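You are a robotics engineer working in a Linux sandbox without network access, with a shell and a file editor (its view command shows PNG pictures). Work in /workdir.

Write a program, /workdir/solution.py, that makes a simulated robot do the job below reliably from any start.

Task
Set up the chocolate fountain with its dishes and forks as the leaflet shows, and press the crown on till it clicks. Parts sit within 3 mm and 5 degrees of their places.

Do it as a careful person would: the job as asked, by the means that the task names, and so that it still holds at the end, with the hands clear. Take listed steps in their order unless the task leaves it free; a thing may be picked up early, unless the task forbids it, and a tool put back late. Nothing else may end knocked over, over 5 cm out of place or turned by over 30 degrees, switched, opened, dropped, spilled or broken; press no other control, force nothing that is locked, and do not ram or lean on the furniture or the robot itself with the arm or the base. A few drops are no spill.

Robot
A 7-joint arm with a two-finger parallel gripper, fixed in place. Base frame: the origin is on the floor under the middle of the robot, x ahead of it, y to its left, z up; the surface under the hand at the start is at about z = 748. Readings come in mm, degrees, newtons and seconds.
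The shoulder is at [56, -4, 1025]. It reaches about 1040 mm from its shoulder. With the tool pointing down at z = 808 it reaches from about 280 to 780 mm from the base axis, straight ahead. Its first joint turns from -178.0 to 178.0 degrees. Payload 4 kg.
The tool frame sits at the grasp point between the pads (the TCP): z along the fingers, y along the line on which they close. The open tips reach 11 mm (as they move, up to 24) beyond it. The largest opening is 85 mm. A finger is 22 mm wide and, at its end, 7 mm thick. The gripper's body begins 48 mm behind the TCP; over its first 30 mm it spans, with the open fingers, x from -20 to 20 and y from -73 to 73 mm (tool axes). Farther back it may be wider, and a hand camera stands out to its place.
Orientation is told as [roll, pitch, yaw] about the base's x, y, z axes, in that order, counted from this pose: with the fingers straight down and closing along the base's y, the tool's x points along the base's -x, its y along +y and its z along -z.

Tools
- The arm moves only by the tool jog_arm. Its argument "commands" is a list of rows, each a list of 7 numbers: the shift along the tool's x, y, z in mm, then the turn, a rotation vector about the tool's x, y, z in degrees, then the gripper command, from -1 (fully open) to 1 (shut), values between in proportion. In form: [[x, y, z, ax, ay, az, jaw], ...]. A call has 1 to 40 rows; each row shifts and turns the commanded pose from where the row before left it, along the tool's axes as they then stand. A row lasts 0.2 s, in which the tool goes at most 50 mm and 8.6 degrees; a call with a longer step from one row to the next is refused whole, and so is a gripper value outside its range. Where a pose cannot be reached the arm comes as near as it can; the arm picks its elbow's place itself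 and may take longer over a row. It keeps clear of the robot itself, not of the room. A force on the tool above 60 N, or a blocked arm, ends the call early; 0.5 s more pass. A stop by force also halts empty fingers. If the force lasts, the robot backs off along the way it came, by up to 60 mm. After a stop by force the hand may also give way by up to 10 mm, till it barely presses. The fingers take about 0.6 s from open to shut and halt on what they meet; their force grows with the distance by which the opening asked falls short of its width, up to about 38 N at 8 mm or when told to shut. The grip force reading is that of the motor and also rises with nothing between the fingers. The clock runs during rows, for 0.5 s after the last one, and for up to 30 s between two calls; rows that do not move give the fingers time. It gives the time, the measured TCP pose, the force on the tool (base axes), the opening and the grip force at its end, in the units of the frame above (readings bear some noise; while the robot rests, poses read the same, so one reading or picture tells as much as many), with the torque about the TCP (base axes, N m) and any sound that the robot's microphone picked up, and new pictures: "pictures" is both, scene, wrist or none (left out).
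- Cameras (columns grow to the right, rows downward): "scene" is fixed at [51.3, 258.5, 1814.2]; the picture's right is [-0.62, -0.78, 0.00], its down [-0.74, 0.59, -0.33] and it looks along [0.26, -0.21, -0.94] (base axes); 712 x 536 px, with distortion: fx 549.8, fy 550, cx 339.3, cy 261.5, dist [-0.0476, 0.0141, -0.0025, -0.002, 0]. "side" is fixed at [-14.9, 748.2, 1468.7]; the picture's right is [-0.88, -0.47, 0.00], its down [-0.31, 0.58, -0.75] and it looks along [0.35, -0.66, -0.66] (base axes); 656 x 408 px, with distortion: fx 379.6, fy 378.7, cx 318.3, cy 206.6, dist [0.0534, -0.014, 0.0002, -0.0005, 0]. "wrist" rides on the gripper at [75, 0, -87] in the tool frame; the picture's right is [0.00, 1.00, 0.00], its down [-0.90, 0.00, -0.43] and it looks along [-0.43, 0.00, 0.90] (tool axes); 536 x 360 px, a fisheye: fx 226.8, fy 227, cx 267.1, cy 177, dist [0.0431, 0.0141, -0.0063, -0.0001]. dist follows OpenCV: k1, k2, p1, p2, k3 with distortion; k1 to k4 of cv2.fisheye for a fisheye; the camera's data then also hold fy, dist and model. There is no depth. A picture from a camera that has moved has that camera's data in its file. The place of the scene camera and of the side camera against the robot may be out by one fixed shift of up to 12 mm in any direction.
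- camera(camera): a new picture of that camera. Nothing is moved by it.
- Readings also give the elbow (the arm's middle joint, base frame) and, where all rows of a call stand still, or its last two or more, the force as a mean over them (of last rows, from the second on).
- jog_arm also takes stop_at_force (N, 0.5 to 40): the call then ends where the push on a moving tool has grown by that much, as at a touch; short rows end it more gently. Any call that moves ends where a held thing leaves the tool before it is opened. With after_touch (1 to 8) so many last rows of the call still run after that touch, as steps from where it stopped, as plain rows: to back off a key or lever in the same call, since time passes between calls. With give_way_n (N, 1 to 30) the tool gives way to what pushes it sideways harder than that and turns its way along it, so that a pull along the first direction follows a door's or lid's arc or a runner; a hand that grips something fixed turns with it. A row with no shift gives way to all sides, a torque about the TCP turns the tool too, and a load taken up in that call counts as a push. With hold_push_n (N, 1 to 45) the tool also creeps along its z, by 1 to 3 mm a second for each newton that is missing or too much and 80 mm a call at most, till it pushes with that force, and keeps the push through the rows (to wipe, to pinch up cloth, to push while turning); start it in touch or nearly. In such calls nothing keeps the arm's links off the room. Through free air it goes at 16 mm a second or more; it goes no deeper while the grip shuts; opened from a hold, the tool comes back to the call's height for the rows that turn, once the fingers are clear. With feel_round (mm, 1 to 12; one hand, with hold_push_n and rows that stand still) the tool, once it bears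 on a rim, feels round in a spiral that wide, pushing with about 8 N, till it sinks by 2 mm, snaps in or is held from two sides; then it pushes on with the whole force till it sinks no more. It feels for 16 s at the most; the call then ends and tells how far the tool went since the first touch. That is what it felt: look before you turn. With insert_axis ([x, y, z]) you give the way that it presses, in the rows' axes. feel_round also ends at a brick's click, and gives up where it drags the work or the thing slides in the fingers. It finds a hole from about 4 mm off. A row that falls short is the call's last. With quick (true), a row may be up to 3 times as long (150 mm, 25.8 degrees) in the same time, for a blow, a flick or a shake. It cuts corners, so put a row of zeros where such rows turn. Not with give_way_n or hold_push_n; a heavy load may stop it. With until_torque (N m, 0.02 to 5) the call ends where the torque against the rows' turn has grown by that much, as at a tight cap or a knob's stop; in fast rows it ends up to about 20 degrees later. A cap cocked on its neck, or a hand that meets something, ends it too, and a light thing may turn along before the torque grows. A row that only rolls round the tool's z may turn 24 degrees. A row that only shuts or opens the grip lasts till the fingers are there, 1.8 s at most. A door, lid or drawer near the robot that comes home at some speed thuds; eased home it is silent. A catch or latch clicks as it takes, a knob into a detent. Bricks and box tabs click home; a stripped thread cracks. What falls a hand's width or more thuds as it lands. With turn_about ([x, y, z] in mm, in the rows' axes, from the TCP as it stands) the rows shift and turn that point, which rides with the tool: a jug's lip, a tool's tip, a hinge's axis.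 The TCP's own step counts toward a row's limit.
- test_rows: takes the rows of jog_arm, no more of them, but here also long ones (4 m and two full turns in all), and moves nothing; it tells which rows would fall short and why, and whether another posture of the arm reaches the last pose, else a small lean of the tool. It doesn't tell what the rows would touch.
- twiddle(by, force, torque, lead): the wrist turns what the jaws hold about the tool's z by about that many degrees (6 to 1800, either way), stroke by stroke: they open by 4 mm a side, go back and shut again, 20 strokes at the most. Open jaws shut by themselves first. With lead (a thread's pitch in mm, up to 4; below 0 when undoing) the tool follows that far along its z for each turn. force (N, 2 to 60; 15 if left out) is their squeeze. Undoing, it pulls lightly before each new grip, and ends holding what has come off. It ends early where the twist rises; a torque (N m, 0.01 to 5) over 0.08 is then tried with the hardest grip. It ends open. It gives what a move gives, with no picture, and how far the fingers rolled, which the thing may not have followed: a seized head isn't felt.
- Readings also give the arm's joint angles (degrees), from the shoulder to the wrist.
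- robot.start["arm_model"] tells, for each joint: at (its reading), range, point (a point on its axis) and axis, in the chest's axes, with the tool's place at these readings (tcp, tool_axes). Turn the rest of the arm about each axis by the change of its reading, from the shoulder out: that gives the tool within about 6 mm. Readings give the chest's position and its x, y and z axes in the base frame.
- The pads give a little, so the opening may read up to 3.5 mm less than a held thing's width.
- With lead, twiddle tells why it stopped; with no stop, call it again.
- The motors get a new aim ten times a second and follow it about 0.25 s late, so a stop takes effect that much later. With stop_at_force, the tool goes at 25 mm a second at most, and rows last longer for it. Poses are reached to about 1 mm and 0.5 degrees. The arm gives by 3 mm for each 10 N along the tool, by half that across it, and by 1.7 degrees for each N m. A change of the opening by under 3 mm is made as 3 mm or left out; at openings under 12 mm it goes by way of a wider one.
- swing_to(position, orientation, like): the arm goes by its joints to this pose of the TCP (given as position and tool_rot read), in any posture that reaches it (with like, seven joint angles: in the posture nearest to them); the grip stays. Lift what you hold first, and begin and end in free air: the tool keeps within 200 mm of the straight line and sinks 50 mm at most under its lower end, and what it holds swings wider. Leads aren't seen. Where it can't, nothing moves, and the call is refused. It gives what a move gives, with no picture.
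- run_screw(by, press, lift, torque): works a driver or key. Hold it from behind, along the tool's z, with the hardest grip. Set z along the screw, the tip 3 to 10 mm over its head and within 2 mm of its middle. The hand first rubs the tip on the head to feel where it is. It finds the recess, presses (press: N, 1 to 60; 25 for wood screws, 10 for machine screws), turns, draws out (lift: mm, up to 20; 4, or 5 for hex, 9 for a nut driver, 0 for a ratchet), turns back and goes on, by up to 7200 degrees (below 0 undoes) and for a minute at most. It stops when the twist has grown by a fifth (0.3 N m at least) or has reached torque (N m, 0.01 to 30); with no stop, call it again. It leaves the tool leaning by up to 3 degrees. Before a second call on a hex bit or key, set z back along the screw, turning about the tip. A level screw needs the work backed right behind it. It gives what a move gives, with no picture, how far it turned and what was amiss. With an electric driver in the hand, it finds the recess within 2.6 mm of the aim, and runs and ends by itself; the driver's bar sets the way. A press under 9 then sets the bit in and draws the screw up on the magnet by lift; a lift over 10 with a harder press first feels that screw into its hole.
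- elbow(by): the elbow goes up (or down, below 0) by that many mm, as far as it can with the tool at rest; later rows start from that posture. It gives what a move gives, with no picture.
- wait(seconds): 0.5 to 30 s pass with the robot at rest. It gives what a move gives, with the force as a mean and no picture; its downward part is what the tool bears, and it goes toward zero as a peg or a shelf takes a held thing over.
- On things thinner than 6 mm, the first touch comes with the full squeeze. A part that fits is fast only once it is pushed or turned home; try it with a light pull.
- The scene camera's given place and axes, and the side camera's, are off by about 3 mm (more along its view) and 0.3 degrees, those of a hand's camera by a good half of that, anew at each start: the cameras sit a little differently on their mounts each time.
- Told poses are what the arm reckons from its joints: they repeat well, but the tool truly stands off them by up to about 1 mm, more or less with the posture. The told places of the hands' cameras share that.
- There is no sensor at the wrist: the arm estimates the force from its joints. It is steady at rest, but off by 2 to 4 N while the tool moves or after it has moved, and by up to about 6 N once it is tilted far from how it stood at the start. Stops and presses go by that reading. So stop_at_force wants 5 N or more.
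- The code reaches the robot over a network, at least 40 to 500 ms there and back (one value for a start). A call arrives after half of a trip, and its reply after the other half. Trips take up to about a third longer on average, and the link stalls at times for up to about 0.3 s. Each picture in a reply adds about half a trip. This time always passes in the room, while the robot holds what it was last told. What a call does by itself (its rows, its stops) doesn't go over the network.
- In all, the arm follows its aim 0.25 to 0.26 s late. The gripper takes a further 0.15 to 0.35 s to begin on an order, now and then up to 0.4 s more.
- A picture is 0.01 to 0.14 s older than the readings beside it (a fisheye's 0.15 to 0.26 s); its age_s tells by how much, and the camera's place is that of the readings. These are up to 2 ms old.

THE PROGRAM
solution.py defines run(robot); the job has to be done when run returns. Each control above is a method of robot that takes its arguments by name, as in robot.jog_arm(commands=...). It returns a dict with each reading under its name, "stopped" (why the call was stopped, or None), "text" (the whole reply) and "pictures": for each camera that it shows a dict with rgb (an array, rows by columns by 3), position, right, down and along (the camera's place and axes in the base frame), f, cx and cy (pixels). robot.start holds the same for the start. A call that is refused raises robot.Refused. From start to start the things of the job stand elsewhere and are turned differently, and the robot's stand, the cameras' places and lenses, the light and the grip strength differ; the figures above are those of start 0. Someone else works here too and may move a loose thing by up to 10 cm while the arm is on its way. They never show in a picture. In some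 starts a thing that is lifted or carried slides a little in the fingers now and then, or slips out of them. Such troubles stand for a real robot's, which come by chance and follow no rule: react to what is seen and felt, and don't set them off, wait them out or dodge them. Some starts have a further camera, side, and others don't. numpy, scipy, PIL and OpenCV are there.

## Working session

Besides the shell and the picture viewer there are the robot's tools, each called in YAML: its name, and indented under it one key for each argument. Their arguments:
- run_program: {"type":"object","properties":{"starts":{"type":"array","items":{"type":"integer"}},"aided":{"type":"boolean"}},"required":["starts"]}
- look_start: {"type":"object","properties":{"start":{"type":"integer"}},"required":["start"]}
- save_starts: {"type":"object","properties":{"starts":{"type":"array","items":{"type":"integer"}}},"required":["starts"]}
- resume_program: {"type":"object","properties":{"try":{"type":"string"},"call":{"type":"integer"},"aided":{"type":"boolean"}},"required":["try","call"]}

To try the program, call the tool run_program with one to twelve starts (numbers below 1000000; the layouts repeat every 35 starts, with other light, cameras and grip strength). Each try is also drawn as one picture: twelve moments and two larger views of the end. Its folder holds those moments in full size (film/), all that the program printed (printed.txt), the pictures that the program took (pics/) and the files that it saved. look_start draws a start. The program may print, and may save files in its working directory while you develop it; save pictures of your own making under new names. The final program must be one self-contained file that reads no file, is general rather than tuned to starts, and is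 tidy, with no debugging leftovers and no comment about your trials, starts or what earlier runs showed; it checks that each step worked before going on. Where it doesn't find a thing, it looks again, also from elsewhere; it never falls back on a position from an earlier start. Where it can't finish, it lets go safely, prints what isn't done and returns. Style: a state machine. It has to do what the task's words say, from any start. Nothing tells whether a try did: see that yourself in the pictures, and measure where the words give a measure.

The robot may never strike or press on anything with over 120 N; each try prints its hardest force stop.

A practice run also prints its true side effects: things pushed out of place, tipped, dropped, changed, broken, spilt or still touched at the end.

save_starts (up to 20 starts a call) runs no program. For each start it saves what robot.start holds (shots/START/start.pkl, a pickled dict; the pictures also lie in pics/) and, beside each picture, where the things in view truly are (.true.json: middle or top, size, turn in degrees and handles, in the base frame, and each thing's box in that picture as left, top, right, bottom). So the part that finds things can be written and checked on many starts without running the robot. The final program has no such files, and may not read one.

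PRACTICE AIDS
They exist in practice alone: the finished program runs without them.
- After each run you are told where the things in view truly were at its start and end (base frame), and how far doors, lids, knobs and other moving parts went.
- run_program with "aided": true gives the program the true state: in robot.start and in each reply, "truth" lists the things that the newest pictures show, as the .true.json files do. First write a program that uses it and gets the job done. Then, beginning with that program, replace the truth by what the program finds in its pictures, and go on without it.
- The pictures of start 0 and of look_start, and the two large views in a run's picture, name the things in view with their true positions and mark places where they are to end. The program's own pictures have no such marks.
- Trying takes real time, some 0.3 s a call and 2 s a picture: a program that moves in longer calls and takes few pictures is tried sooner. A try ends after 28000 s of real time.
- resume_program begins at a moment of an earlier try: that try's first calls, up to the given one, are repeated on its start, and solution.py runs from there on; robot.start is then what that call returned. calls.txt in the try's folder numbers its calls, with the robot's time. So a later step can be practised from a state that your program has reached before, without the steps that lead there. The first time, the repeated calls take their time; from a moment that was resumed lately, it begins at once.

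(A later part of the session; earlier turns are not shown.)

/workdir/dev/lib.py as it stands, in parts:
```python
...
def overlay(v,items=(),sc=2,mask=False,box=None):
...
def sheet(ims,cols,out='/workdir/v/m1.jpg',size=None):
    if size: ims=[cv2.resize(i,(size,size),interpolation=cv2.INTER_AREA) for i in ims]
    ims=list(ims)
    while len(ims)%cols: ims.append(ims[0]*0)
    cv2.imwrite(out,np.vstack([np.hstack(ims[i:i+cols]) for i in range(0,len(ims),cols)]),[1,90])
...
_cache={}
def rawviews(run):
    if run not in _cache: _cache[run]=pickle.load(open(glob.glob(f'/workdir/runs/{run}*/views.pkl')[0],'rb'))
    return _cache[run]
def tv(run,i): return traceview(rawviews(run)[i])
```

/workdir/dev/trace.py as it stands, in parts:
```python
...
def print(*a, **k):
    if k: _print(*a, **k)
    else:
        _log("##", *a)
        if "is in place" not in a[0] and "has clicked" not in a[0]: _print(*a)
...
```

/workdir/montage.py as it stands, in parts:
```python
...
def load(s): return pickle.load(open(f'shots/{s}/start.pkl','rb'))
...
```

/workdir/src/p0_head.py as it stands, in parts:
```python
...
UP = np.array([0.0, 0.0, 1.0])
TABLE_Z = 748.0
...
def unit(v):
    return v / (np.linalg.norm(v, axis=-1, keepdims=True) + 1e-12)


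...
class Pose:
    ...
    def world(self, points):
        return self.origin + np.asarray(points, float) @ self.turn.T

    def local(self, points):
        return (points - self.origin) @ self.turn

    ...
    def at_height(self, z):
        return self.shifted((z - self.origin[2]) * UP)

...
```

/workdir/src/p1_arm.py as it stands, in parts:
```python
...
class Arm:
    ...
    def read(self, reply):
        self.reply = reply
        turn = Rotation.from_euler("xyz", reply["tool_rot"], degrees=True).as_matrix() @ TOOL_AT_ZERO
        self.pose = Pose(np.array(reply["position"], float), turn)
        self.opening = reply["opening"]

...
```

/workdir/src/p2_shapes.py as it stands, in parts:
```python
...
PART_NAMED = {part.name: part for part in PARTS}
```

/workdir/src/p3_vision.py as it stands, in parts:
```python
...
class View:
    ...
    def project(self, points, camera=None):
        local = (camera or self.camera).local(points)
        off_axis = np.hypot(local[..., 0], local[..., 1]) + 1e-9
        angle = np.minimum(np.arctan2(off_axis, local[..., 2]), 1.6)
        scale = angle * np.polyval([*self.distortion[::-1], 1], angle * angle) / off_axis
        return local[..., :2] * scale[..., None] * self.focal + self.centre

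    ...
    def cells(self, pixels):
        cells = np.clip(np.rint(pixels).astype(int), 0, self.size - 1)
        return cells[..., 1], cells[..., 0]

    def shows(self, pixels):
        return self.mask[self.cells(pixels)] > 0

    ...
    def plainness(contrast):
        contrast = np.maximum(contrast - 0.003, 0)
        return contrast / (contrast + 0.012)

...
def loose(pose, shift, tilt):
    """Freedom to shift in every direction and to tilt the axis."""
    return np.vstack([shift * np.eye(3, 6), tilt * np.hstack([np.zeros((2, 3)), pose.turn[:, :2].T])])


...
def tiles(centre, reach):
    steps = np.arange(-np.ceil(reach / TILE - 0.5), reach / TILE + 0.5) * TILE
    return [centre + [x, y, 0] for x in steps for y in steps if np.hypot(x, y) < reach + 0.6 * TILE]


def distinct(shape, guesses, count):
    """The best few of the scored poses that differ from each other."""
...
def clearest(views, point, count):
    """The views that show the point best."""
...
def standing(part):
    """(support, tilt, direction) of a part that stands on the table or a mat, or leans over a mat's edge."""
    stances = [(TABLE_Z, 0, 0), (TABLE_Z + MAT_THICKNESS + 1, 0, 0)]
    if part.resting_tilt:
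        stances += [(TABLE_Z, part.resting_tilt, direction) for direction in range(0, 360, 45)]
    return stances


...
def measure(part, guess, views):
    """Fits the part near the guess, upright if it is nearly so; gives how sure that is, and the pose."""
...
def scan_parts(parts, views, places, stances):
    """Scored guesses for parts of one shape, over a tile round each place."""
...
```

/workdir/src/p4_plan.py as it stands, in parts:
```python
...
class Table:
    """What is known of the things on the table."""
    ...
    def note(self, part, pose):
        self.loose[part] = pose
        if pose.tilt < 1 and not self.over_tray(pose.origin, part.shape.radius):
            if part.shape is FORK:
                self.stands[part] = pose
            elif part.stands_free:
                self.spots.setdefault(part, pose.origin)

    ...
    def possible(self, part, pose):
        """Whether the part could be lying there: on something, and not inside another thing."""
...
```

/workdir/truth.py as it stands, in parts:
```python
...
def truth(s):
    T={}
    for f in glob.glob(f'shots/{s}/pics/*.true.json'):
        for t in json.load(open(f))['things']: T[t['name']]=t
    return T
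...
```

```bash
cd /workdir; for s in 109 123; do echo == $s; sed -n "1,$(grep -n 'LEAVE_PART' runs/016_start$s/trace.txt | head -1 | cut -d: -f1)p" runs/016_start$s/trace.txt | grep -v "^  view\|elbow" | cut -c1-170 | awk '/search/ || /mount/ {print; next} /NEXT_PART auger/{f=1} f' | head -60; done
```

```text
== 109
  mount [1.28, 2.35, -0.44, -0.12, 0.07, -0.01]
  search basin 0.51 [ 27.8 380.3  13.4] tilt 0.0 ERR [0.5 0.6 1.4] truetilt 0
  search large tier 0.49 [-119.5  249.6   12.9] tilt 0.0 ERR [0.5 0.1 1.4] truetilt 0
  search middle tier 0.56 [-167.7  454.4    7.9] tilt 10.1 ERR [ 0.1  0.2 -0.6] truetilt 9
  search small tier 0.52 [ 46.4 232.1  12.1] tilt 0.0 ERR [ 0.4 -0.2  0.4] truetilt 0
  search tower 0.52 [  59.6 -209.4   13.4] tilt 0.0 ERR [ 0.4 -0.4  1.4] truetilt 0
  search fudge dish 0.36 [-135.1 -264.7   13.5] tilt 0.0 ERR [-1.4  1.9  1.8] truetilt 0
  search banana dish 0.45 [-134.6 -398.4   13.7] tilt 0.0 ERR [0.4 0.6 2. ] truetilt 0
  search marshmallow dish 0.55 [-156.1 -184.7   13.5] tilt 0.0 ERR [0.2 0.7 1.8] truetilt 0
  search strawberry dish 0.37 [-211.  -305.1    3.5] tilt 9.1 ERR [ 0.4 -0.8  3.6] truetilt 0
  search green fork 0.61 [ -35.5 -263.9   14.7] tilt 2.2 ERR [-0.9  0.7 -0.3] truetilt 0
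  search blue fork 0.57 [ -34.8 -398.8   14.6] tilt 0.0 ERR [ 0.3 -0.3 -0.4] truetilt 0
  search orange fork 0.61 [ -35.  -201.    16.4] tilt 0.0 ERR [ 0.5 -0.3  1.4] truetilt 0
  search purple fork 0.46 [ -34.9 -332.2   14.5] tilt 0.0 ERR [ 0.2  0.9 -0.5] truetilt 0
  search crown 0.58 [  60.3 -389.4   13.3] tilt 0.0 ERR [0.  0.6 1.3] truetilt 0
  search auger 0.42 [-260.8 -588.9   10.2] tilt 0.0 ERR [ -22.5 -431.4   -1.8] truetilt 0
  search large tier 0.14 [-53.3 283.   11.2] tilt 14.7 ERR [22.7 66.4 -0.8] truetilt 0
  search small tier 0.14 [ 66.2 249.4   6.4] tilt 11.0 ERR [-0.3 25.5 -5.6] truetilt 0
  search large tier 0.23 [ -2.6 277.    8.9] tilt 9.0 ERR [ 66.5 102.   -2.8] truetilt 0
  search small tier 0.22 [ 68.3 243.1   1.2] tilt 3.8 ERR [  7.2  22.9 -10.6] truetilt 0
NEXT_PART auger -> FIND_PART t=133 call 54 cpu 57 J3 6.5
  measure 0.15 [ 5. 25.] [-259.9 -588.7   11. ] tilt 0.0 ERR [ -22.3 -430.6   -1. ] truetilt 0
  search auger 0.24 [ -64.2 -511.    14.4] tilt 87.1 ERR [  15.7 -283.4  -59.3] truetilt 0
  search auger 0.46 [148.6  -1.9  14.2] tilt 87.2 ERR [-103.2  226.1  -59.6] truetilt 0
FIND_PART auger -> FIND_PART t=178 call 78 cpu 84 J3 8.3
  measure 0.47 [45. 49.] [150.7   1.1   8.6] tilt 88.8 ERR [-102.6  230.8  -67.1] truetilt 0
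FIND_PART auger -> TAKE t=214 call 85 cpu 84 J3 17.0
  plan Plan(lean=65, spin=np.float64(-172.5), opening=31, spot=None) [-45.  -23.8   9.6]
  jog 87 {} [  73.1 -118.6  307.6] tilt 173.8 F [0.3, -0.3, 0.4] w 31.7  {'out of reach, approached as far as the arm can': 'row 19 (row 19: joint 4 at its end (1 is at t
  SHORT [  73.1 -118.6  307.6] tilt 173.8 goal [  82.9 -120.2  311.2] tilt 154.4 [49.9, 61.7, 21.1, 1.3, -21.9, 111.0, -63.8] chest axes: [[1.0, 0.0, 0.0], [0.0, 1.0, 0.0
  swing 89 True [51.0, 29.7, 1.9, 68.2, -1.3, 67.1, 0.9]
  jog 90 {} [  44.2 -122.   309.7] tilt 169.8 F [3.0, 0.6, 1.0] w 31.7  {'out of reach, approached as far as the arm can': 'row 11 (row 11: joint 4, 6 at its end (1 is at
  SHORT [  44.2 -122.   309.7] tilt 169.8 goal [  82.9 -120.2  311.2] tilt 154.4 [45.5, 61.8, 21.7, 1.2, -32.9, 116.4, -58.0] chest axes: [[1.0, 0.0, 0.0], [0.0, 1.0, 0.0
  swing 92 True [49.9, 29.5, 0.1, 68.4, -0.2, 66.9, 0.4]
  jog 93 {} [  39.8 -123.6  310. ] tilt 171.9 F [0.4, 1.4, -1.0] w 31.7  {'out of reach, approached as far as the arm can': 'row 10 (row 10: joint 4, 6 at its end (1 is a
  SHORT [  39.8 -123.6  310. ] tilt 171.9 goal [  82.9 -120.2  311.2] tilt 154.4 [46.2, 61.1, 5.7, 3.0, -14.6, 115.9, -51.7] chest axes: [[1.0, 0.0, 0.0], [0.0, 1.0, 0.0]
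  swing 95 True [49.0, 29.8, -1.5, 68.1, 0.9, 67.2, -0.4]
TAKE auger -> FIND_PART t=252 call 95 cpu 86 J3 -1.5
  measure 0.48 [47. 49.] [150.7   1.    8.3] tilt 89.5 ERR [-102.4  230.8  -68.1] truetilt 0
FIND_PART auger -> TAKE t=264 call 102 cpu 86 J3 15.9
  plan None None
## The auger cannot be gripped where it lies.
TAKE auger -> FIND_PART t=264 call 102 cpu 87 J3 15.9
  measure 0.47 [45. 50.] [150.7   1.1   7.9] tilt 89.9 ERR [-102.3  231.   -69. ] truetilt 0
FIND_PART auger -> TAKE t=273 call 108 cpu 87 J3 15.9
  plan None None
## The auger cannot be gripped where it lies.
TAKE auger -> FIND_PART t=273 call 108 cpu 88 J3 15.9
  measure 0.48 [46. 50.] [150.6   1.1   8.3] tilt 90.4 ERR [-102.4  230.9  -69.1] truetilt 0
FIND_PART auger -> TAKE t=281 call 114 cpu 88 J3 15.9
  plan None None
## The auger cannot be gripped where it lies.
TAKE auger -> FIND_PART t=281 call 114 cpu 88 J3 15.9
  measure 0.48 [45. 50.] [150.7   1.1   8.7] tilt 90.2 ERR [-102.4  231.   -68.5] truetilt 0
FIND_PART auger -> TAKE t=290 call 120 cpu 89 J3 14.7
  plan None None
## The auger cannot be gripped where it lies.
TAKE auger -> FIND_PART t=290 call 120 cpu 89 J3 14.7
  measure 0.46 [44. 49.] [150.6   1.1   8.6] tilt 90.3 ERR [-102.4  230.9  -68.7] truetilt 0
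FIND_PART auger -> TAKE t=299 call 126 cpu 89 J3 14.7
== 123
  mount [0.16, -0.02, -2.16, 0.09, 0.02, 0.01]
  search basin 0.58 [ 28.3 359.8  13.2] tilt 0.0 ERR [ 0.5 -0.9  1.2] truetilt 0
  search large tier 0.55 [-118.8  230.1   11.1] tilt 0.0 ERR [ 0.6  0.4 -0.4] truetilt 0
  search middle tier 0.52 [-129.1  377.9   11.9] tilt 0.0 ERR [ 0.1  0.  -0.3] truetilt 0
  search small tier 0.52 [ 47.5 212.3  10.8] tilt 0.0 ERR [ 1.1 -0.1 -0.9] truetilt 0
  search tower 0.54 [  60.5 -209.6   12. ] tilt 0.0 ERR [ 0.6 -0.3  0. ] truetilt 0
  search fudge dish 0.36 [-134.1 -266.4   16.8] tilt 0.0 ERR [-0.5  0.2  5.1] truetilt 0
  search banana dish 0.53 [-197.4 -310.2    8.3] tilt 19.3 ERR [-0.6  0.1  1.5] truetilt 21
  search marshmallow dish 0.58 [-134.4 -200.5   12.4] tilt 0.0 ERR [-0.2 -0.2  0.7] truetilt 0
  search strawberry dish 0.43 [-181.  -437.     9.6] tilt 8.8 ERR [-1.4 -1.9 -2.3] truetilt 0
  search green fork 0.60 [ -34.  -266.6   14.3] tilt 0.0 ERR [ 0.7 -0.3 -0.7] truetilt 0
  search blue fork 0.59 [ -33.8 -399.1   14.8] tilt 0.0 ERR [ 0.1 -0.2 -0.2] truetilt 0
  search orange fork 0.65 [ -34.3 -200.6   15.3] tilt 0.0 ERR [-0.   0.3  0.3] truetilt 0
  search purple fork 0.52 [ -33.9 -332.3   14.2] tilt 0.0 ERR [ 0.   0.1 -0.8] truetilt 0
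  search crown 0.57 [  61.  -389.6   11.7] tilt 0.0 ERR [-0.3 -0.7 -0.3] truetilt 0
  search auger 0.36 [-275.7 -583.3   12.8] tilt 0.0 ERR [ -38.7 -439.4    0.8] truetilt 0
  search large tier 0.10 [-45.3 315.9   8.6] tilt 10.0 ERR [-10.4 111.9  -3.2] truetilt 0
  search small tier 0.16 [ 66.7 232.1   9.9] tilt 0.0 ERR [ 0.8 27.5 -1.8] truetilt 0
  search large tier 0.21 [-77.4 301.5  13.5] tilt 0.0 ERR [-20.4  80.2   2. ] truetilt 0
  search middle tier 0.22 [-51.5 349.2   8.4] tilt 13.1 ERR [72.3 33.  -4.2] truetilt 0
  search small tier 0.30 [ 70.7 239.2   5. ] tilt 8.9 ERR [ 0.5 36.3 -6.9] truetilt 0
NEXT_PART auger -> FIND_PART t=120 call 55 cpu 56 J3 1.7
  measure 0.18 [ 8. 28.] [-278.  -579.2   11.5] tilt 0.0 ERR [ -43.4 -437.8   -0.5] truetilt 0
  search auger 0.23 [-352.3 -517.6   13.5] tilt 0.0 ERR [-139.4 -446.5    1.5] truetilt 0
  search auger 0.45 [148.6  -2.2  13.1] tilt 86.4 ERR [-103.2  224.7  -59.9] truetilt 0
FIND_PART auger -> FIND_PART t=166 call 85 cpu 84 J3 23.8
  measure 0.45 [47. 42.] [150.4  -1.9  13. ] tilt 85.1 ERR [-101.   227.4  -58.5] truetilt 0
FIND_PART auger -> TAKE t=200 call 91 cpu 84 J3 11.2
  plan Plan(lean=65, spin=np.float64(-165.0), opening=31, spot=None) [-44.2 -19.9  17. ]
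  measure 0.41 [45. 42. 34.] [150.4  -1.7  11. ] tilt 86.5 ERR [-100.9  227.5  -62. ] truetilt 0
  jog 98 {'stop_at_force': 8} [ 139.7 -116.5   53.6] tilt 152.9 F [-0.5, 0.5, -1.2] w 30.8 stopped in row 5: the force on the tool changed by as much a 
## The fingers missed the auger.
TAKE auger -> FIND_PART t=214 call 99 cpu 85 J3 -4.3
  measure 0.44 [45. 44.] [157.1  -2.9  12.5] tilt 84.4 ERR [-94.9 232.  -58.2] truetilt 0
FIND_PART auger -> TAKE t=226 call 105 cpu 86 J3 13.3
  plan Plan(lean=50, spin=np.float64(-165.0), opening=31, spot=None) [-43.2 -34.2  16.9]
  measure 0.41 [43. 44. 29.] [157.4  -3.1  10. ] tilt 83.6 ERR [-94.8 232.  -59.8] truetilt 0
  jog 111 {'stop_at_force': 8} [ 149.3 -121.7   48.1] tilt 142.9 F [-0.3, 0.2, -1.1] w 31.2 stopped in row 6: the force on the tool changed by as much a 
## The fingers missed the auger.
TAKE auger -> FIND_PART t=241 call 112 cpu 87 J3 -3.2
  measure 0.35 [21. 49.] [163.8  -3.2  14.4] tilt 83.7 ERR [-90.7 235.9 -55.5] truetilt 0
  search auger 0.47 [165.2  32.6   8.1] tilt 89.4 ERR [-112.4  264.4  -68.2] truetilt 0
FIND_PART auger -> FIND_PART t=270 call 126 cpu 91 J3 -9.3
  measure 0.47 [44. 51.] [164.5  30.5   9.8] tilt 90.1 ERR [-111.2  262.6  -67.3] truetilt 0
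  search small tier 0.20 [52.7 94.6  6.1] tilt 9.6 ERR [ 86.8 -81.9  -5.9] truetilt 0
FIND_PART auger -> TAKE t=279 call 131 cpu 92 J3 10.5
  plan None None
## The auger cannot be gripped where it lies.
TAKE auger -> FIND_PART t=279 call 131 cpu 92 J3 10.5
  measure 0.46 [44. 47.] [164.7  31.4  11. ] tilt 90.3 ERR [-111.7  263.3  -66.3] truetilt 0
  search small tier 0.23 [53.1 96.6  4.8] tilt 10.0 ERR [ 84.7 -79.6  -7.1] truetilt 0
FIND_PART auger -> TAKE t=286 call 136 cpu 93 J3 11.6
  plan None None
## The auger cannot be gripped where it lies.
TAKE auger -> FIND_PART t=286 call 136 cpu 93 J3 11.6
  measure 0.48 [44. 52.] [165.3  31.5   7.2] tilt 89.8 ERR [-111.4  263.8  -69.6] truetilt 0
  search small tier 0.21 [ 55.4 101.1   5.6] tilt 16.5 ERR [ 81.  -72.8  -6.7] truetilt 0
FIND_PART auger -> TAKE t=292 call 141 cpu 94 J3 12.0
  plan None None
## The auger cannot be gripped where it lies.
```

```bash
cd /workdir && python dev/sum.py $(ls -d runs/016_* | grep -v "109\|123") | grep -v "v3 tray\|FIND_TRAY\|seated green fork 0.00\|FINAL_CHECK\|seated purple fork 0.3\|seated middle tier 0.3\|CHECK middle" | head -120
```

```text
== runs/016_start105
 v12 search small tier 0.15 [ 60.9 233.8  12.6] tilt 0.0 ERR [17.1 23.3  0.9] truetilt 0
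FIND_PART basin -> TAKE t=84 call 33 cpu 52 J3 -9.6
 v13 search large tier 0.23 [-37.7 264.3  13. ] tilt 0.0 ERR [85.5 42.6  1.5] truetilt 0
 v13 search middle tier 0.23 [-75.8 378.1  12.8] tilt 0.0 ERR [108.  -13.7   2.6] truetilt 8
 v13 search small tier 0.23 [ 11.9 271.6   6.4] tilt 11.6 ERR [-30.4  58.8  -5.6] truetilt 0
TAKE basin -> CARRY t=100 call 42 cpu 57 J3 -0.7
 v16 held 0.62 foot change [ 0.1  0.1 -0. ] swing 0.0 ERR [-2.5  0.4  0.9] truetilt 0
 v16 tray True 0.60 [449.7  37.9 747.9] 0.1 ERR [-2.3 -0.2 -0.1]
INSERT basin -> CHECK t=121 call 53 cpu 58 J3 57.9
 v20 search fudge dish 0.06 [ -73.6 -283.     8. ] tilt 19.1 ERR [ 74.5 -12.4  -4.8] truetilt 0
 v20 search marshmallow dish 0.09 [ -69.4 -307.6    7.7] tilt 22.4 ERR [  82.1 -102.3   -5.5] truetilt 0
FIND_PART auger -> TAKE t=137 call 67 cpu 59 J3 17.5
 v21 search fudge dish 0.25 [ -70.3 -291.     7.7] tilt 19.5 ERR [ 65.3 -15.8  -5.2] truetilt 0
 v21 search marshmallow dish 0.26 [ -69.6 -291.4    8. ] tilt 19.8 ERR [ 67.9 -82.1  -4.9] truetilt 0
 v21 search strawberry dish 0.22 [ -75.4 -288.5   14.2] tilt 0.0 ERR [64.4 50.2  2.5] truetilt 0
TAKE auger -> CARRY t=150 call 76 cpu 60 J3 17.0
 v29 search fudge dish 0.19 [ -70.3 -226.     6.3] tilt 14.1 ERR [66.9 45.3 -6. ] truetilt 0
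 v29 search marshmallow dish 0.22 [ -49.5 -256.4    8. ] tilt 22.1 ERR [ 89.  -44.1  -5.1] truetilt 0
TAKE tower -> CARRY t=197 call 106 cpu 67 J3 12.0
 v36 measure 0.57 [62. 52.] [-124.6  221.3   14.4] tilt 0.0 ERR [-0.9 -0.2  2.9] truetilt 0
FIND_PART large tier -> TAKE t=234 call 127 cpu 69 J3 -26.4
 v37 search small tier 0.17 [ 13.4 198.3  14.2] tilt 5.0 ERR [-30.2 -13.2   2.4] truetilt 0
TAKE large tier -> CARRY t=251 call 136 cpu 72 J3 11.1
 v40 tray True 0.47 [449.7  37.  747.9] 0.1 ERR [-2.3 -1.  -0.1]
INSERT large tier -> CHECK t=278 call 149 cpu 73 J3 56.2
 v76 measure 0.77 [78. 77.] [-139.7 -403.2   12.9] tilt 0.0 ERR [-0.9  2.4  1.2] truetilt 0
 v76 search marshmallow dish 0.11 [-163.2 -280.     8.5] tilt 21.8 ERR [-13.8 -78.1  -4.6] truetilt 0
FIND_PART banana dish -> TAKE t=510 call 303 cpu 98 J3 -2.7
 v77 search marshmallow dish 0.24 [-118.4 -296.8    0. ] tilt 0.0 ERR [ 26.2 -89.2 -11.7] truetilt 0
TAKE banana dish -> CARRY t=522 call 311 cpu 100 J3 0.3
 v133 seated fudge dish 0.38 [-127.6  -94.6    7.2] tilt 0.0 ERR [-3.   1.7 -0.5] truetilt 0
 v133 seated blue fork 0.32 [-51.9 107.4  15.5] tilt 0.0 ERR [-1.9 -0.  -1.5] truetilt 1
== runs/016_start112
 v12 search large tier 0.12 [-94.5 302.7  15. ] tilt 9.5 ERR [-32.2  67.5   3.2] truetilt 0
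FIND_PART basin -> TAKE t=90 call 31 cpu 49 J3 -4.5
 v13 measure 0.40 [55. 55.  6.] [ 29.5 359.8  14.3] tilt 0.0 ERR [-35.   44.3   2.3] truetilt 0
TAKE basin -> FIND_PART t=99 call 35 cpu 53 J3 -1.7
 v15 measure 0.08 [ 5. 11.] [ 33.9 353.5  14.2] tilt 0.0 ERR [-27.4  43.    2.2] truetilt 0
FIND_PART basin -> FIND_PART t=112 call 44 cpu 53 J3 -1.6
 v19 search large tier 0.15 [-18.8 172.4   7.7] tilt 13.7 ERR [114.1  27.8  -4.3] truetilt 0
FIND_PART basin -> TAKE t=118 call 48 cpu 54 J3 -3.4
 v20 search large tier 0.23 [-89.8 298.3   0.3] tilt 0.0 ERR [-27.9  69.4 -11.2] truetilt 0
 v20 search small tier 0.25 [  8.3 216.    5.3] tilt 8.8 ERR [-29.4 -23.9  -6.6] truetilt 0
TAKE basin -> CARRY t=137 call 58 cpu 58 J3 -3.3
 v28 search strawberry dish 0.17 [ -55.6 -344.6    8. ] tilt 22.0 ERR [69.  43.1 -5.2] truetilt 0
TAKE auger -> CARRY t=193 call 92 cpu 60 J3 11.9
 v36 search fudge dish 0.29 [ -13.8 -266.9   13.2] tilt 0.0 ERR [85.1 86.1  1.5] truetilt 0
TAKE tower -> CARRY t=247 call 119 cpu 67 J3 7.3
 v touches 2
INSERT small tier -> CHECK t=471 call 231 cpu 86 J3 -7.5
 v67 search strawberry dish 0.08 [ -15.6 -304.7   10.9] tilt 0.0 ERR [ 63.6 105.3  -0.8] truetilt 0
FIND_PART crown -> TAKE t=486 call 241 cpu 87 J3 5.5
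 v68 search strawberry dish 0.18 [ -55.6 -364.2    9.6] tilt 24.5 ERR [70.9 29.6 -3.9] truetilt 0
TAKE crown -> CARRY t=508 call 253 cpu 91 J3 6.3
 v140 seated purple fork 0.29 [ -52.5 -107.8   16. ] tilt 0.0 ERR [-0.6  0.3 -1. ] truetilt 1
== runs/016_start113
 v13 search large tier 0.26 [-75.2 294.3   8.5] tilt 8.3 ERR [-23.8  88.   -3.2] truetilt 0
 v13 search middle tier 0.26 [-76.7 375.3   0.2] tilt 0.0 ERR [ 32.4  51.4 -12. ] truetilt 0
 v13 search small tier 0.27 [ 67.3 211.4   0.1] tilt 0.0 ERR [  8.1  24.  -11.7] truetilt 0
TAKE basin -> CARRY t=104 call 42 cpu 55 J3 -4.1
 v20 search marshmallow dish 0.12 [ -58.  -223.6    7.3] tilt 23.7 ERR [83.6 47.6 -6.1] truetilt 0
FIND_PART auger -> TAKE t=139 call 65 cpu 57 J3 15.1
 v21 search marshmallow dish 0.34 [  -0.9 -207.2    0.2] tilt 2.6 ERR [107.8  93.9 -11.5] truetilt 0
TAKE auger -> CARRY t=154 call 75 cpu 57 J3 14.2
 v29 search marshmallow dish 0.15 [ -50.4 -223.8   -0.8] tilt 0.0 ERR [ 84.1  46.9 -12.5] truetilt 0
TAKE tower -> CARRY t=208 call 106 cpu 65 J3 11.1
 v39 tray True 0.41 [327.6 382.1 748.2] 45.2 ERR [-0.6 -0.3  0.2]
CARRY large tier -> INSERT t=277 call 139 cpu 71 J3 -70.9
 v68 search banana dish 0.06 [-168.7 -438.4    9.6] tilt 20.5 ERR [18.4 32.3  2.6] truetilt 22
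FIND_PART fudge dish -> TAKE t=495 call 263 cpu 91 J3 4.5
== runs/016_start114
 v13 search large tier 0.24 [-12.5 243.8   8.8] tilt 8.8 ERR [56.1 96.8 -2.9] truetilt 0
 v13 search middle tier 0.33 [-104.1  340.9   13.3] tilt 0.0 ERR [32.1  3.4  1.1] truetilt 0
 v13 search small tier 0.23 [ 66.2 213.5  14.3] tilt 7.2 ERR [ 0.3 26.1  2.4] truetilt 0
TAKE basin -> CARRY t=95 call 40 cpu 54 J3 0.5
 v21 search marshmallow dish 0.25 [   1.2 -198.6    6.7] tilt 20.6 ERR [ 88.8 102.7  -6.3] truetilt 0
 v21 search strawberry dish 0.18 [ -54.1 -308.3    8. ] tilt 22.1 ERR [45.8 69.7 -5.2] truetilt 0
TAKE auger -> CARRY t=142 call 76 cpu 56 J3 3.3
 v29 search fudge dish 0.21 [ -52.6 -254.4   13. ] tilt 0.0 ERR [50.2 67.7  1.3] truetilt 0
TAKE tower -> CARRY t=187 call 103 cpu 64 J3 0.9
 v touches 3
INSERT middle tier -> CHECK t=337 call 191 cpu 75 J3 -5.3
 v60 search fudge dish 0.20 [-174.4 -346.2    6.8] tilt 20.3 ERR [ 25.  -89.1  -6.1] truetilt 0
FIND_PART crown -> TAKE t=402 call 234 cpu 83 J3 8.9
 v61 search fudge dish 0.28 [-125.  -364.8   13.8] tilt 0.0 ERR [ 77.2 -61.6   2.1] truetilt 0
 v61 search strawberry dish 0.34 [-125.  -365.8    7.1] tilt 20.0 ERR [26.8 -9.6 -5.8] truetilt 0
TAKE crown -> CARRY t=422 call 245 cpu 88 J3 8.1
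 v touches 3
INSERT crown -> CHECK t=451 call 265 cpu 88 J3 -27.0
 v76 search marshmallow dish 0.11 [-162.8 -283.6    8.7] tilt 30.1 ERR [ 46.6 -70.3  -5.7] truetilt 0
FIND_PART banana dish -> TAKE t=515 call 313 cpu 90 J3 2.9
 v77 search marshmallow dish 0.24 [-113.2 -302.4   12.8] tilt 0.0 ERR [ 87.6 -55.5   1.1] truetilt 0
TAKE banana dish -> CARRY t=527 call 321 cpu 92 J3 9.3
 v133 seated blue fork 0.31 [-51.2 107.2  15.8] tilt 0.0 ERR [ 1.   0.9 -1.2] truetilt 2
== runs/016_start115
 v13 search large tier 0.24 [ -5.9 255.2  -0.1] tilt 0.0 ERR [ 62.6  98.3 -11.6] truetilt 0
 v13 search middle tier 0.23 [-55.9 301.    7.8] tilt 10.6 ERR [109.   -2.6  -4.6] truetilt 0
 v13 search small tier 0.26 [ 62.5 237.9  13.6] tilt 7.8 ERR [-5.7 27.4  1.7] truetilt 0
TAKE basin -> CARRY t=102 call 39 cpu 55 J3 0.9
 v20 measure 0.40 [32. 48.] [  59.6 -301.1   13.1] tilt 0.0 ERR [ 0.5 -1.   1.1] truetilt 0
 v20 search fudge dish 0.07 [ -61.9 -218.4    8.4] tilt 21.2 ERR [24.5 86.1 -4.6] truetilt 0
FIND_PART auger -> TAKE t=137 call 61 cpu 56 J3 6.1
 v21 measure 0.41 [31. 52. 41.] [  59.7 -300.    11. ] tilt 0.0 ERR [-0.2 -0.1 -1. ] truetilt 0
 v21 search fudge dish 0.13 [  -8.  -246.7    9.6] tilt 22.3 ERR [ 67.6 102.6  -3.6] truetilt 0
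 v21 search strawberry dish 0.22 [ -65.4 -383.1   10.7] tilt 26.0 ERR [79.3 20.2 -3.1] truetilt 0
TAKE auger -> CARRY t=155 call 73 cpu 57 J3 6.4
 v28 search fudge dish 0.09 [ -68.4 -247.7    6.7] tilt 24.7 ERR [27.5 66.  -6.8] truetilt 0
FIND_PART tower -> TAKE t=185 call 91 cpu 58 J3 3.3
 v29 search fudge dish 0.18 [ -18.3 -274.6    8. ] tilt 22.0 ERR [87.9 84.  -5.2] truetilt 0
 v29 search marshmallow dish 0.14 [ -66.1 -229.6    0.9] tilt 0.0 ERR [ 86.2  39.3 -10.8] truetilt 0
TAKE tower -> CARRY t=207 call 100 cpu 67 J3 3.2
 v60 measure 0.24 [48.  0.] [  59.6 -389.5   13.6] tilt 0.0 ERR [ 80.5 -14.3   1.6] truetilt 0
 v62 search crown 0.32 [  56.6 -519.7   23.6] tilt 73.7 ERR [ 182.  -107.6    3. ] truetilt 0
FIND_PART crown -> FIND_PART t=450 call 231 cpu 101 J3 8.2
 v71 search fudge dish 0.31 [-112.7 -288.6    8.4] tilt 28.5 ERR [23.5 -5.8 -5.7] truetilt 0
 v71 search marshmallow dish 0.11 [ -65.5 -203.9    8.5] tilt 23.7 ERR [76.5 60.3 -4.9] truetilt 0
 v71 search strawberry dish 0.24 [-113.9 -311.4    8.5] tilt 28.8 ERR [-6.  22.7 -5.7] truetilt 0
FIND_PART crown -> TAKE t=469 call 236 cpu 102 J3 -1.1
 v72 search fudge dish 0.22 [ -60.7 -234.7    8. ] tilt 21.6 ERR [24.6 80.  -5.2] truetilt 0Exception ignored on flushing sys.stdout:
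BrokenPipeError: [Errno 32] Broken pipe
```

```bash
cd /workdir && python - <<'E'
exec(open('dev/lib.py').read())
ims=[]
for run in ('016_start115','016_start105','016_start113','015_start104'):
    V=rawviews(run); idx=[i for i,v in enumerate(V) if v['part']=='auger']
    for i in [9]+idx[:3]+[idx[4]]:
        v=tv(run,i); c=np.array(v.truth['spiral auger']['centre']); u=v.project(c); d=np.linalg.norm(c-v.camera.origin)
        h=min(95*227/d,150)
        ims.append(cv2.resize(overlay(v,[],sc=4,box=(u,h)),(380,380)))
sheet(ims,5)
E
```

```text
(no output)
```

View /workdir/v/m1.jpg

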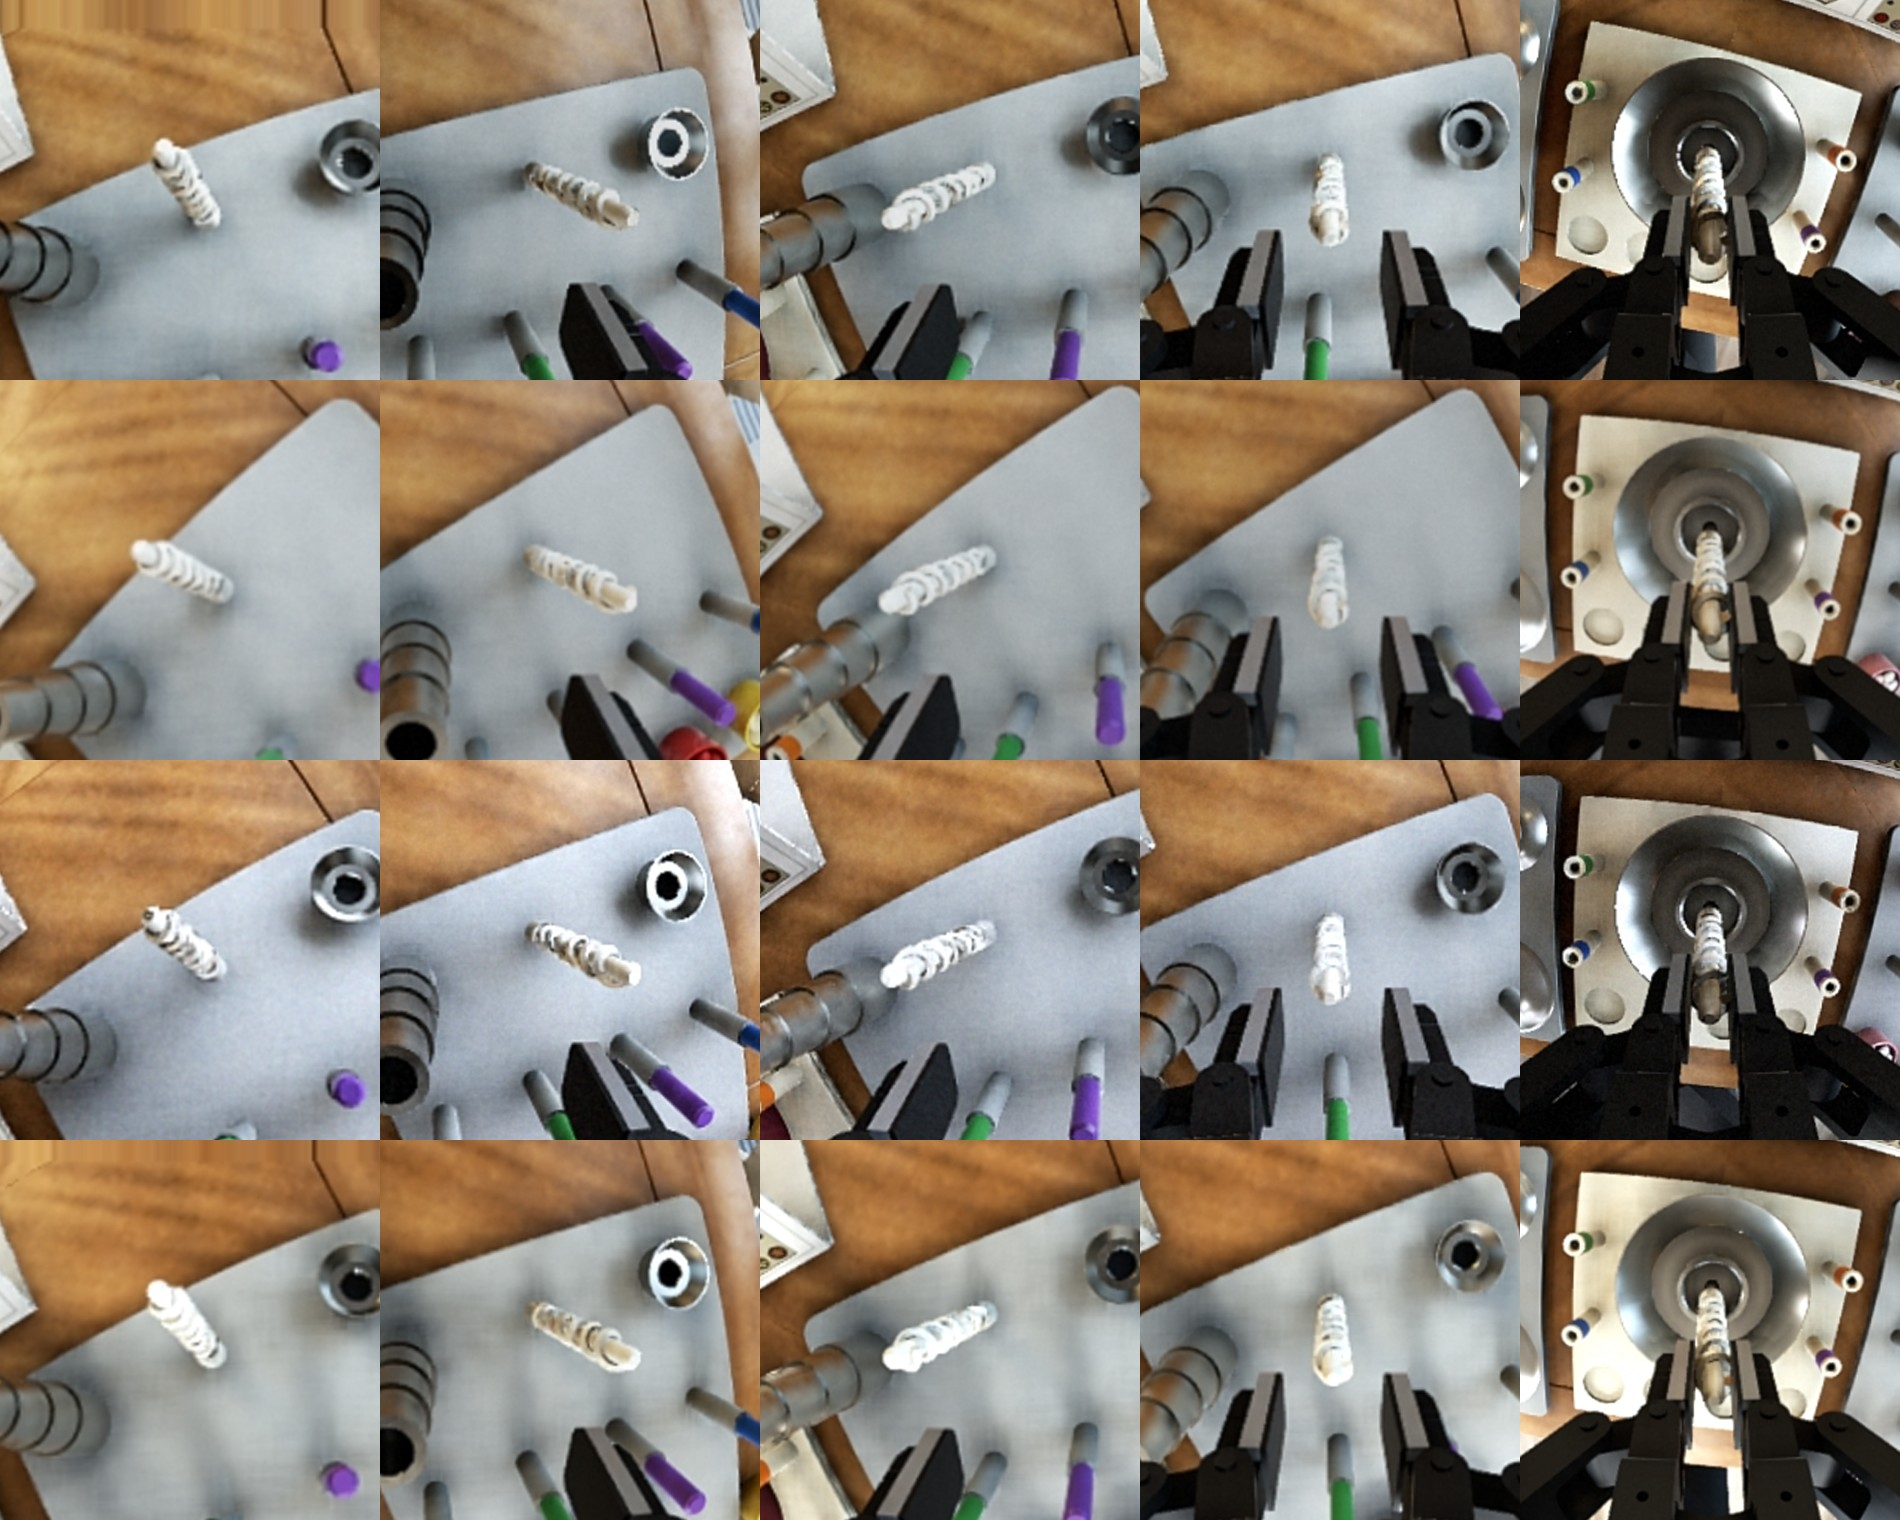

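```bash
cd /workdir && cat > dev/aug.py <<'E'
exec(open('dev/lib.py').read())
import pickle
part=PART_NAMED['auger']; out={}
for d in sys.argv[1:]:
    run=os.path.basename(d); V=rawviews(run)
    i0=[i for i,v in enumerate(V) if v['part']][0]
    idx=list(range(i0-7,i0)); views=[tv(run,i) for i in idx]; w=tv(run,i0)
    T=Table(); T.frame=T.tray=w.tray
    for k,p in w.loose.items():
        if k is not part: T.note(k,p)
    places=[p for p in tiles(w.tray.at_height(TABLE_Z).origin,700) if -340<w.tray.local(p)[0]<190 and abs(w.tray.local(p)[1])<600]
    g=scan_parts([part],views,places,standing(part))[part]
    true=[v.truth['spiral auger']['centre'] for v in views if 'spiral auger' in v.truth][-1]
    ranked=sorted(g,key=lambda x:-x[0])[:150]; res=[]
    for q in distinct(part.shape,[x for x in ranked if T.possible(part,x[1])],12):
        near=clearest(views,q.world(part.shape.middle),3); s,p=measure(part,q,near)
        res.append((s,p,np.linalg.norm(p.world(part.shape.middle)-true)<6,[views.index(v)+idx[0] for v in near]))
    out[run]=[(s,p.origin,p.turn,t,n) for s,p,t,n in res]
    print(run,' '.join(f"{'*' if t else ''}{s:.2f}{'' if t else w.tray.local(p.origin)[:2].round().astype(int).tolist()}" for s,p,t,n in res[:7]),flush=True)
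    _cache.clear()
pickle.dump(out,open(f'/tmp/aug_{len(sys.argv)}.pkl','wb'))
E
(python dev/aug.py runs/016_* > /tmp/a.txt 2>&1 & python dev/aug.py runs/01[01345]_* > /tmp/b.txt 2>&1; wait); cat /tmp/a.txt /tmp/b.txt
```

```text
016_start105 *0.40 0.31[52, -299] 0.30[-254, -606] 0.26[-228, -599] 0.18[-217, -558] 0.16[180, 60] 0.32[-270, -557]
016_start109 0.40[-262, -591] 0.33[-251, -601] *0.39 0.29[61, -299] 0.36[-303, -591] 0.27[-250, -536] 0.38[-311, -601]
016_start112 *0.42 0.38[61, -300] 0.30[-272, -554] 0.30[-263, -545] 0.28[-239, -585] 0.22[-246, -528] 0.28[-224, -573]
016_start113 *0.39 0.36[50, -301] 0.28[-273, -555] 0.24[-267, -549] 0.24[-252, -525] 0.19[-212, -579] 0.21[154, 75]
016_start114 *0.40 0.30[59, -301] 0.36[-239, -490] 0.19[-252, -532] 0.21[-257, -538] 0.32[-229, -475] 0.28[-305, -519]
016_start115 *0.43 0.39[59, -300] 0.29[-269, -548] 0.26[-227, -555] 0.30[-263, -537] 0.23[-231, -561] 0.27[-260, -534]
016_start116 *0.40 0.31[60, -300] 0.26[-245, -535] 0.33[-268, -547] 0.32[-240, -483] 0.27[-250, -546] 0.34[-238, -479]
016_start118 *0.35 0.26[61, -300] 0.32[-255, -603] 0.33[-252, -600] 0.23[-216, -584] 0.21[-219, -561] 0.19[-222, -564]
016_start120 *0.34 0.28[61, -300] 0.21[-247, -518] 0.23[-231, -604] 0.30[158, 500] 0.30[66, 499] 0.27[49, 499]
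016_start121 *0.37 0.28[60, -301] 0.20[173, -35] 0.30[-273, -579] 0.26[-253, -601] 0.18[-216, -580] 0.20[170, 47]
016_start123 *0.34 0.29[62, -300] 0.32[-243, -593] 0.36[-276, -583] 0.27[-225, -568] 0.23[167, 49] 0.16[139, -73]
016_start124 *0.44 0.36[52, -299] 0.35[-266, -545] 0.34[-272, -556] 0.27[-248, -545] 0.31[-243, -592] 0.34[-248, -598]
010_start49 *0.45 *0.41 0.33[-259, -539] 0.23[-207, -577] 0.21[165, 154] 0.19[171, 143] 0.30[-247, -521]
011_start72 *0.46 0.33[61, -300] 0.26[-273, -556] 0.28[-264, -547] 0.37[-252, -502] 0.35[-249, -497] 0.23[-239, -455]
011_start75 0.40[57, -303] *0.51 0.26[-264, -544] 0.26[-259, -534] 0.24[-225, -490] 0.24[-229, -497] 0.32[123, 527]
011_start90 *0.42 0.32[59, -300] 0.36[132, 543] 0.19[173, 62] 0.22[38, 502] 0.35[130, 542] 0.24[158, -97]
013_start73 *0.34 0.26[59, -300] 0.24[-256, -533] 0.23[-260, -538] 0.25[-224, -488] 0.22[-225, -574] 0.25[-229, -501]
014_start101 *0.44 0.35[60, -300] 0.21[-221, -302] 0.35[-275, -582] 0.20[174, -36] 0.31[-255, -606] 0.27[-223, -568]
014_start76 *0.44 0.33[60, -300] 0.22[-258, -536] 0.21[-255, -532] 0.28[-237, -481] 0.33[-236, -482] 0.30[-283, -490]
014_start82 *0.43 0.35[59, -300] 0.25[-228, -576] 0.25[-253, -590] 0.26[-236, -536] 0.26[-264, -537] 0.27[-243, -554]
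014_start87 *0.46 0.38[60, -300] 0.28[-231, -576] 0.25[171, 48] 0.16[-214, -578] 0.22[176, -36] 0.35[-265, -592]
015_start104 *0.53 0.40[60, -300] 0.32[-271, -552] 0.28[-273, -555] 0.28[-260, -535] 0.27[-242, -533] 0.29[-242, -591]
015_start106 *0.50 0.41[61, -300] 0.23[169, 48] 0.22[146, 81] 0.20[-225, -569] 0.23[-213, -556] 0.18[-214, -581]
015_start122 *0.49 0.39[60, -300] 0.26[171, 46] 0.24[-215, -578] 0.25[166, 53] 0.22[175, -36] 0.22[168, 67]
015_start136 *0.37 0.32[61, -301] 0.29[-236, -579] 0.29[-191, -293] 0.34[-247, -594] 0.20[168, 48] 0.27[-214, -578]
```

```bash
cd /workdir && ls /tmp/aug_*; cat > dev/aug2.py <<'E'
exec(open('dev/lib.py').read())
part=PART_NAMED['auger']; D={}
for f in glob.glob('/tmp/aug_*.pkl'): D.update(pickle.load(open(f,'rb')))
def feats(pose,views):
    out=[]
    for v in views:
        axis=pose.world(np.outer(np.linspace(10,112,40),UP)); side=unit(np.cross(pose.axis,axis-v.camera.origin))
        along=unit(v.project(axis+pose.axis)-v.project(axis))
        def g(offs):
            px=np.array([v.project(axis+o*side) for o in offs]); c=v.cells(px); ok=v.shows(px)
            ga=np.linalg.norm(v.slope_x[c]*along[:,0,None]+v.slope_y[c]*along[:,1,None],axis=-1)
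            gm=np.hypot(np.linalg.norm(v.slope_x[c],axis=-1),np.linalg.norm(v.slope_y[c],axis=-1))
            return [(x*ok).sum()/(ok.sum()+1e-6) for x in (v.plainness(ga),v.plainness(gm),v.hsv[c][...,2])]+[ok.mean()]
        i,l,r=g([-5,-2.5,2.5,5]),g([-13,-16]),g([13,16])
        out.append([i[0],l[1],r[1],i[2]-l[2],i[2]-r[2],i[3]])
    out=np.array(out); return np.average(out,0,weights=out[:,-1]+1e-6)
for run,res in D.items():
    c={}
    line=run
    for s,o,t,true,n in sorted(res,key=lambda r:(-r[3],-r[0]))[:4]:
        views=[c.setdefault(i,None) or c.__setitem__(i,tv(run,i)) or c[i] for i in n]
        line+=f" | {'*' if true else ' '}{s:.2f} {(feats(Pose(o,t),views)[:5]*100).round().astype(int)}"
    V=rawviews(run); idx=[i for i,v in enumerate(V) if v['part']=='auger'][:2]; views=[tv(run,i) for i in idx]
    s,p=measure(part,views[0].loose[part],views); line+=f' || close {s:.2f} {(feats(p,views)[:5]*100).round().astype(int)}'
    print(line); _cache.clear()
for run in ('016_start109','016_start123'):
    V=rawviews(run); idx=[i for i,v in enumerate(V) if v['part']=='auger' and 'auger' in v['loose']][-2:]; views=[tv(run,i) for i in idx]
    s,p=measure(part,views[0].loose[part],views); print(f'leaflet {s:.2f} {(feats(p,views)[:5]*100).round().astype(int)}')
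E
python dev/aug2.py
```

```text
/tmp/aug_13.pkl
/tmp/aug_14.pklTraceback (most recent call last):
  File "/workdir/dev/aug2.py", line 20, in <module>
    for s,o,t,true,n in sorted(res,key=lambda r:(-r[3],-r[0]))[:4]:
                        ~~~~~~^^^^^^^^^^^^^^^^^^^^^^^^^^^^^^^^
  File "/workdir/dev/aug2.py", line 20, in <lambda>
    for s,o,t,true,n in sorted(res,key=lambda r:(-r[3],-r[0]))[:4]:
                                                 ^^^^^
TypeError: The numpy boolean negative, the `-` operator, is not supported, use the `~` operator or the logical_not function instead.
```

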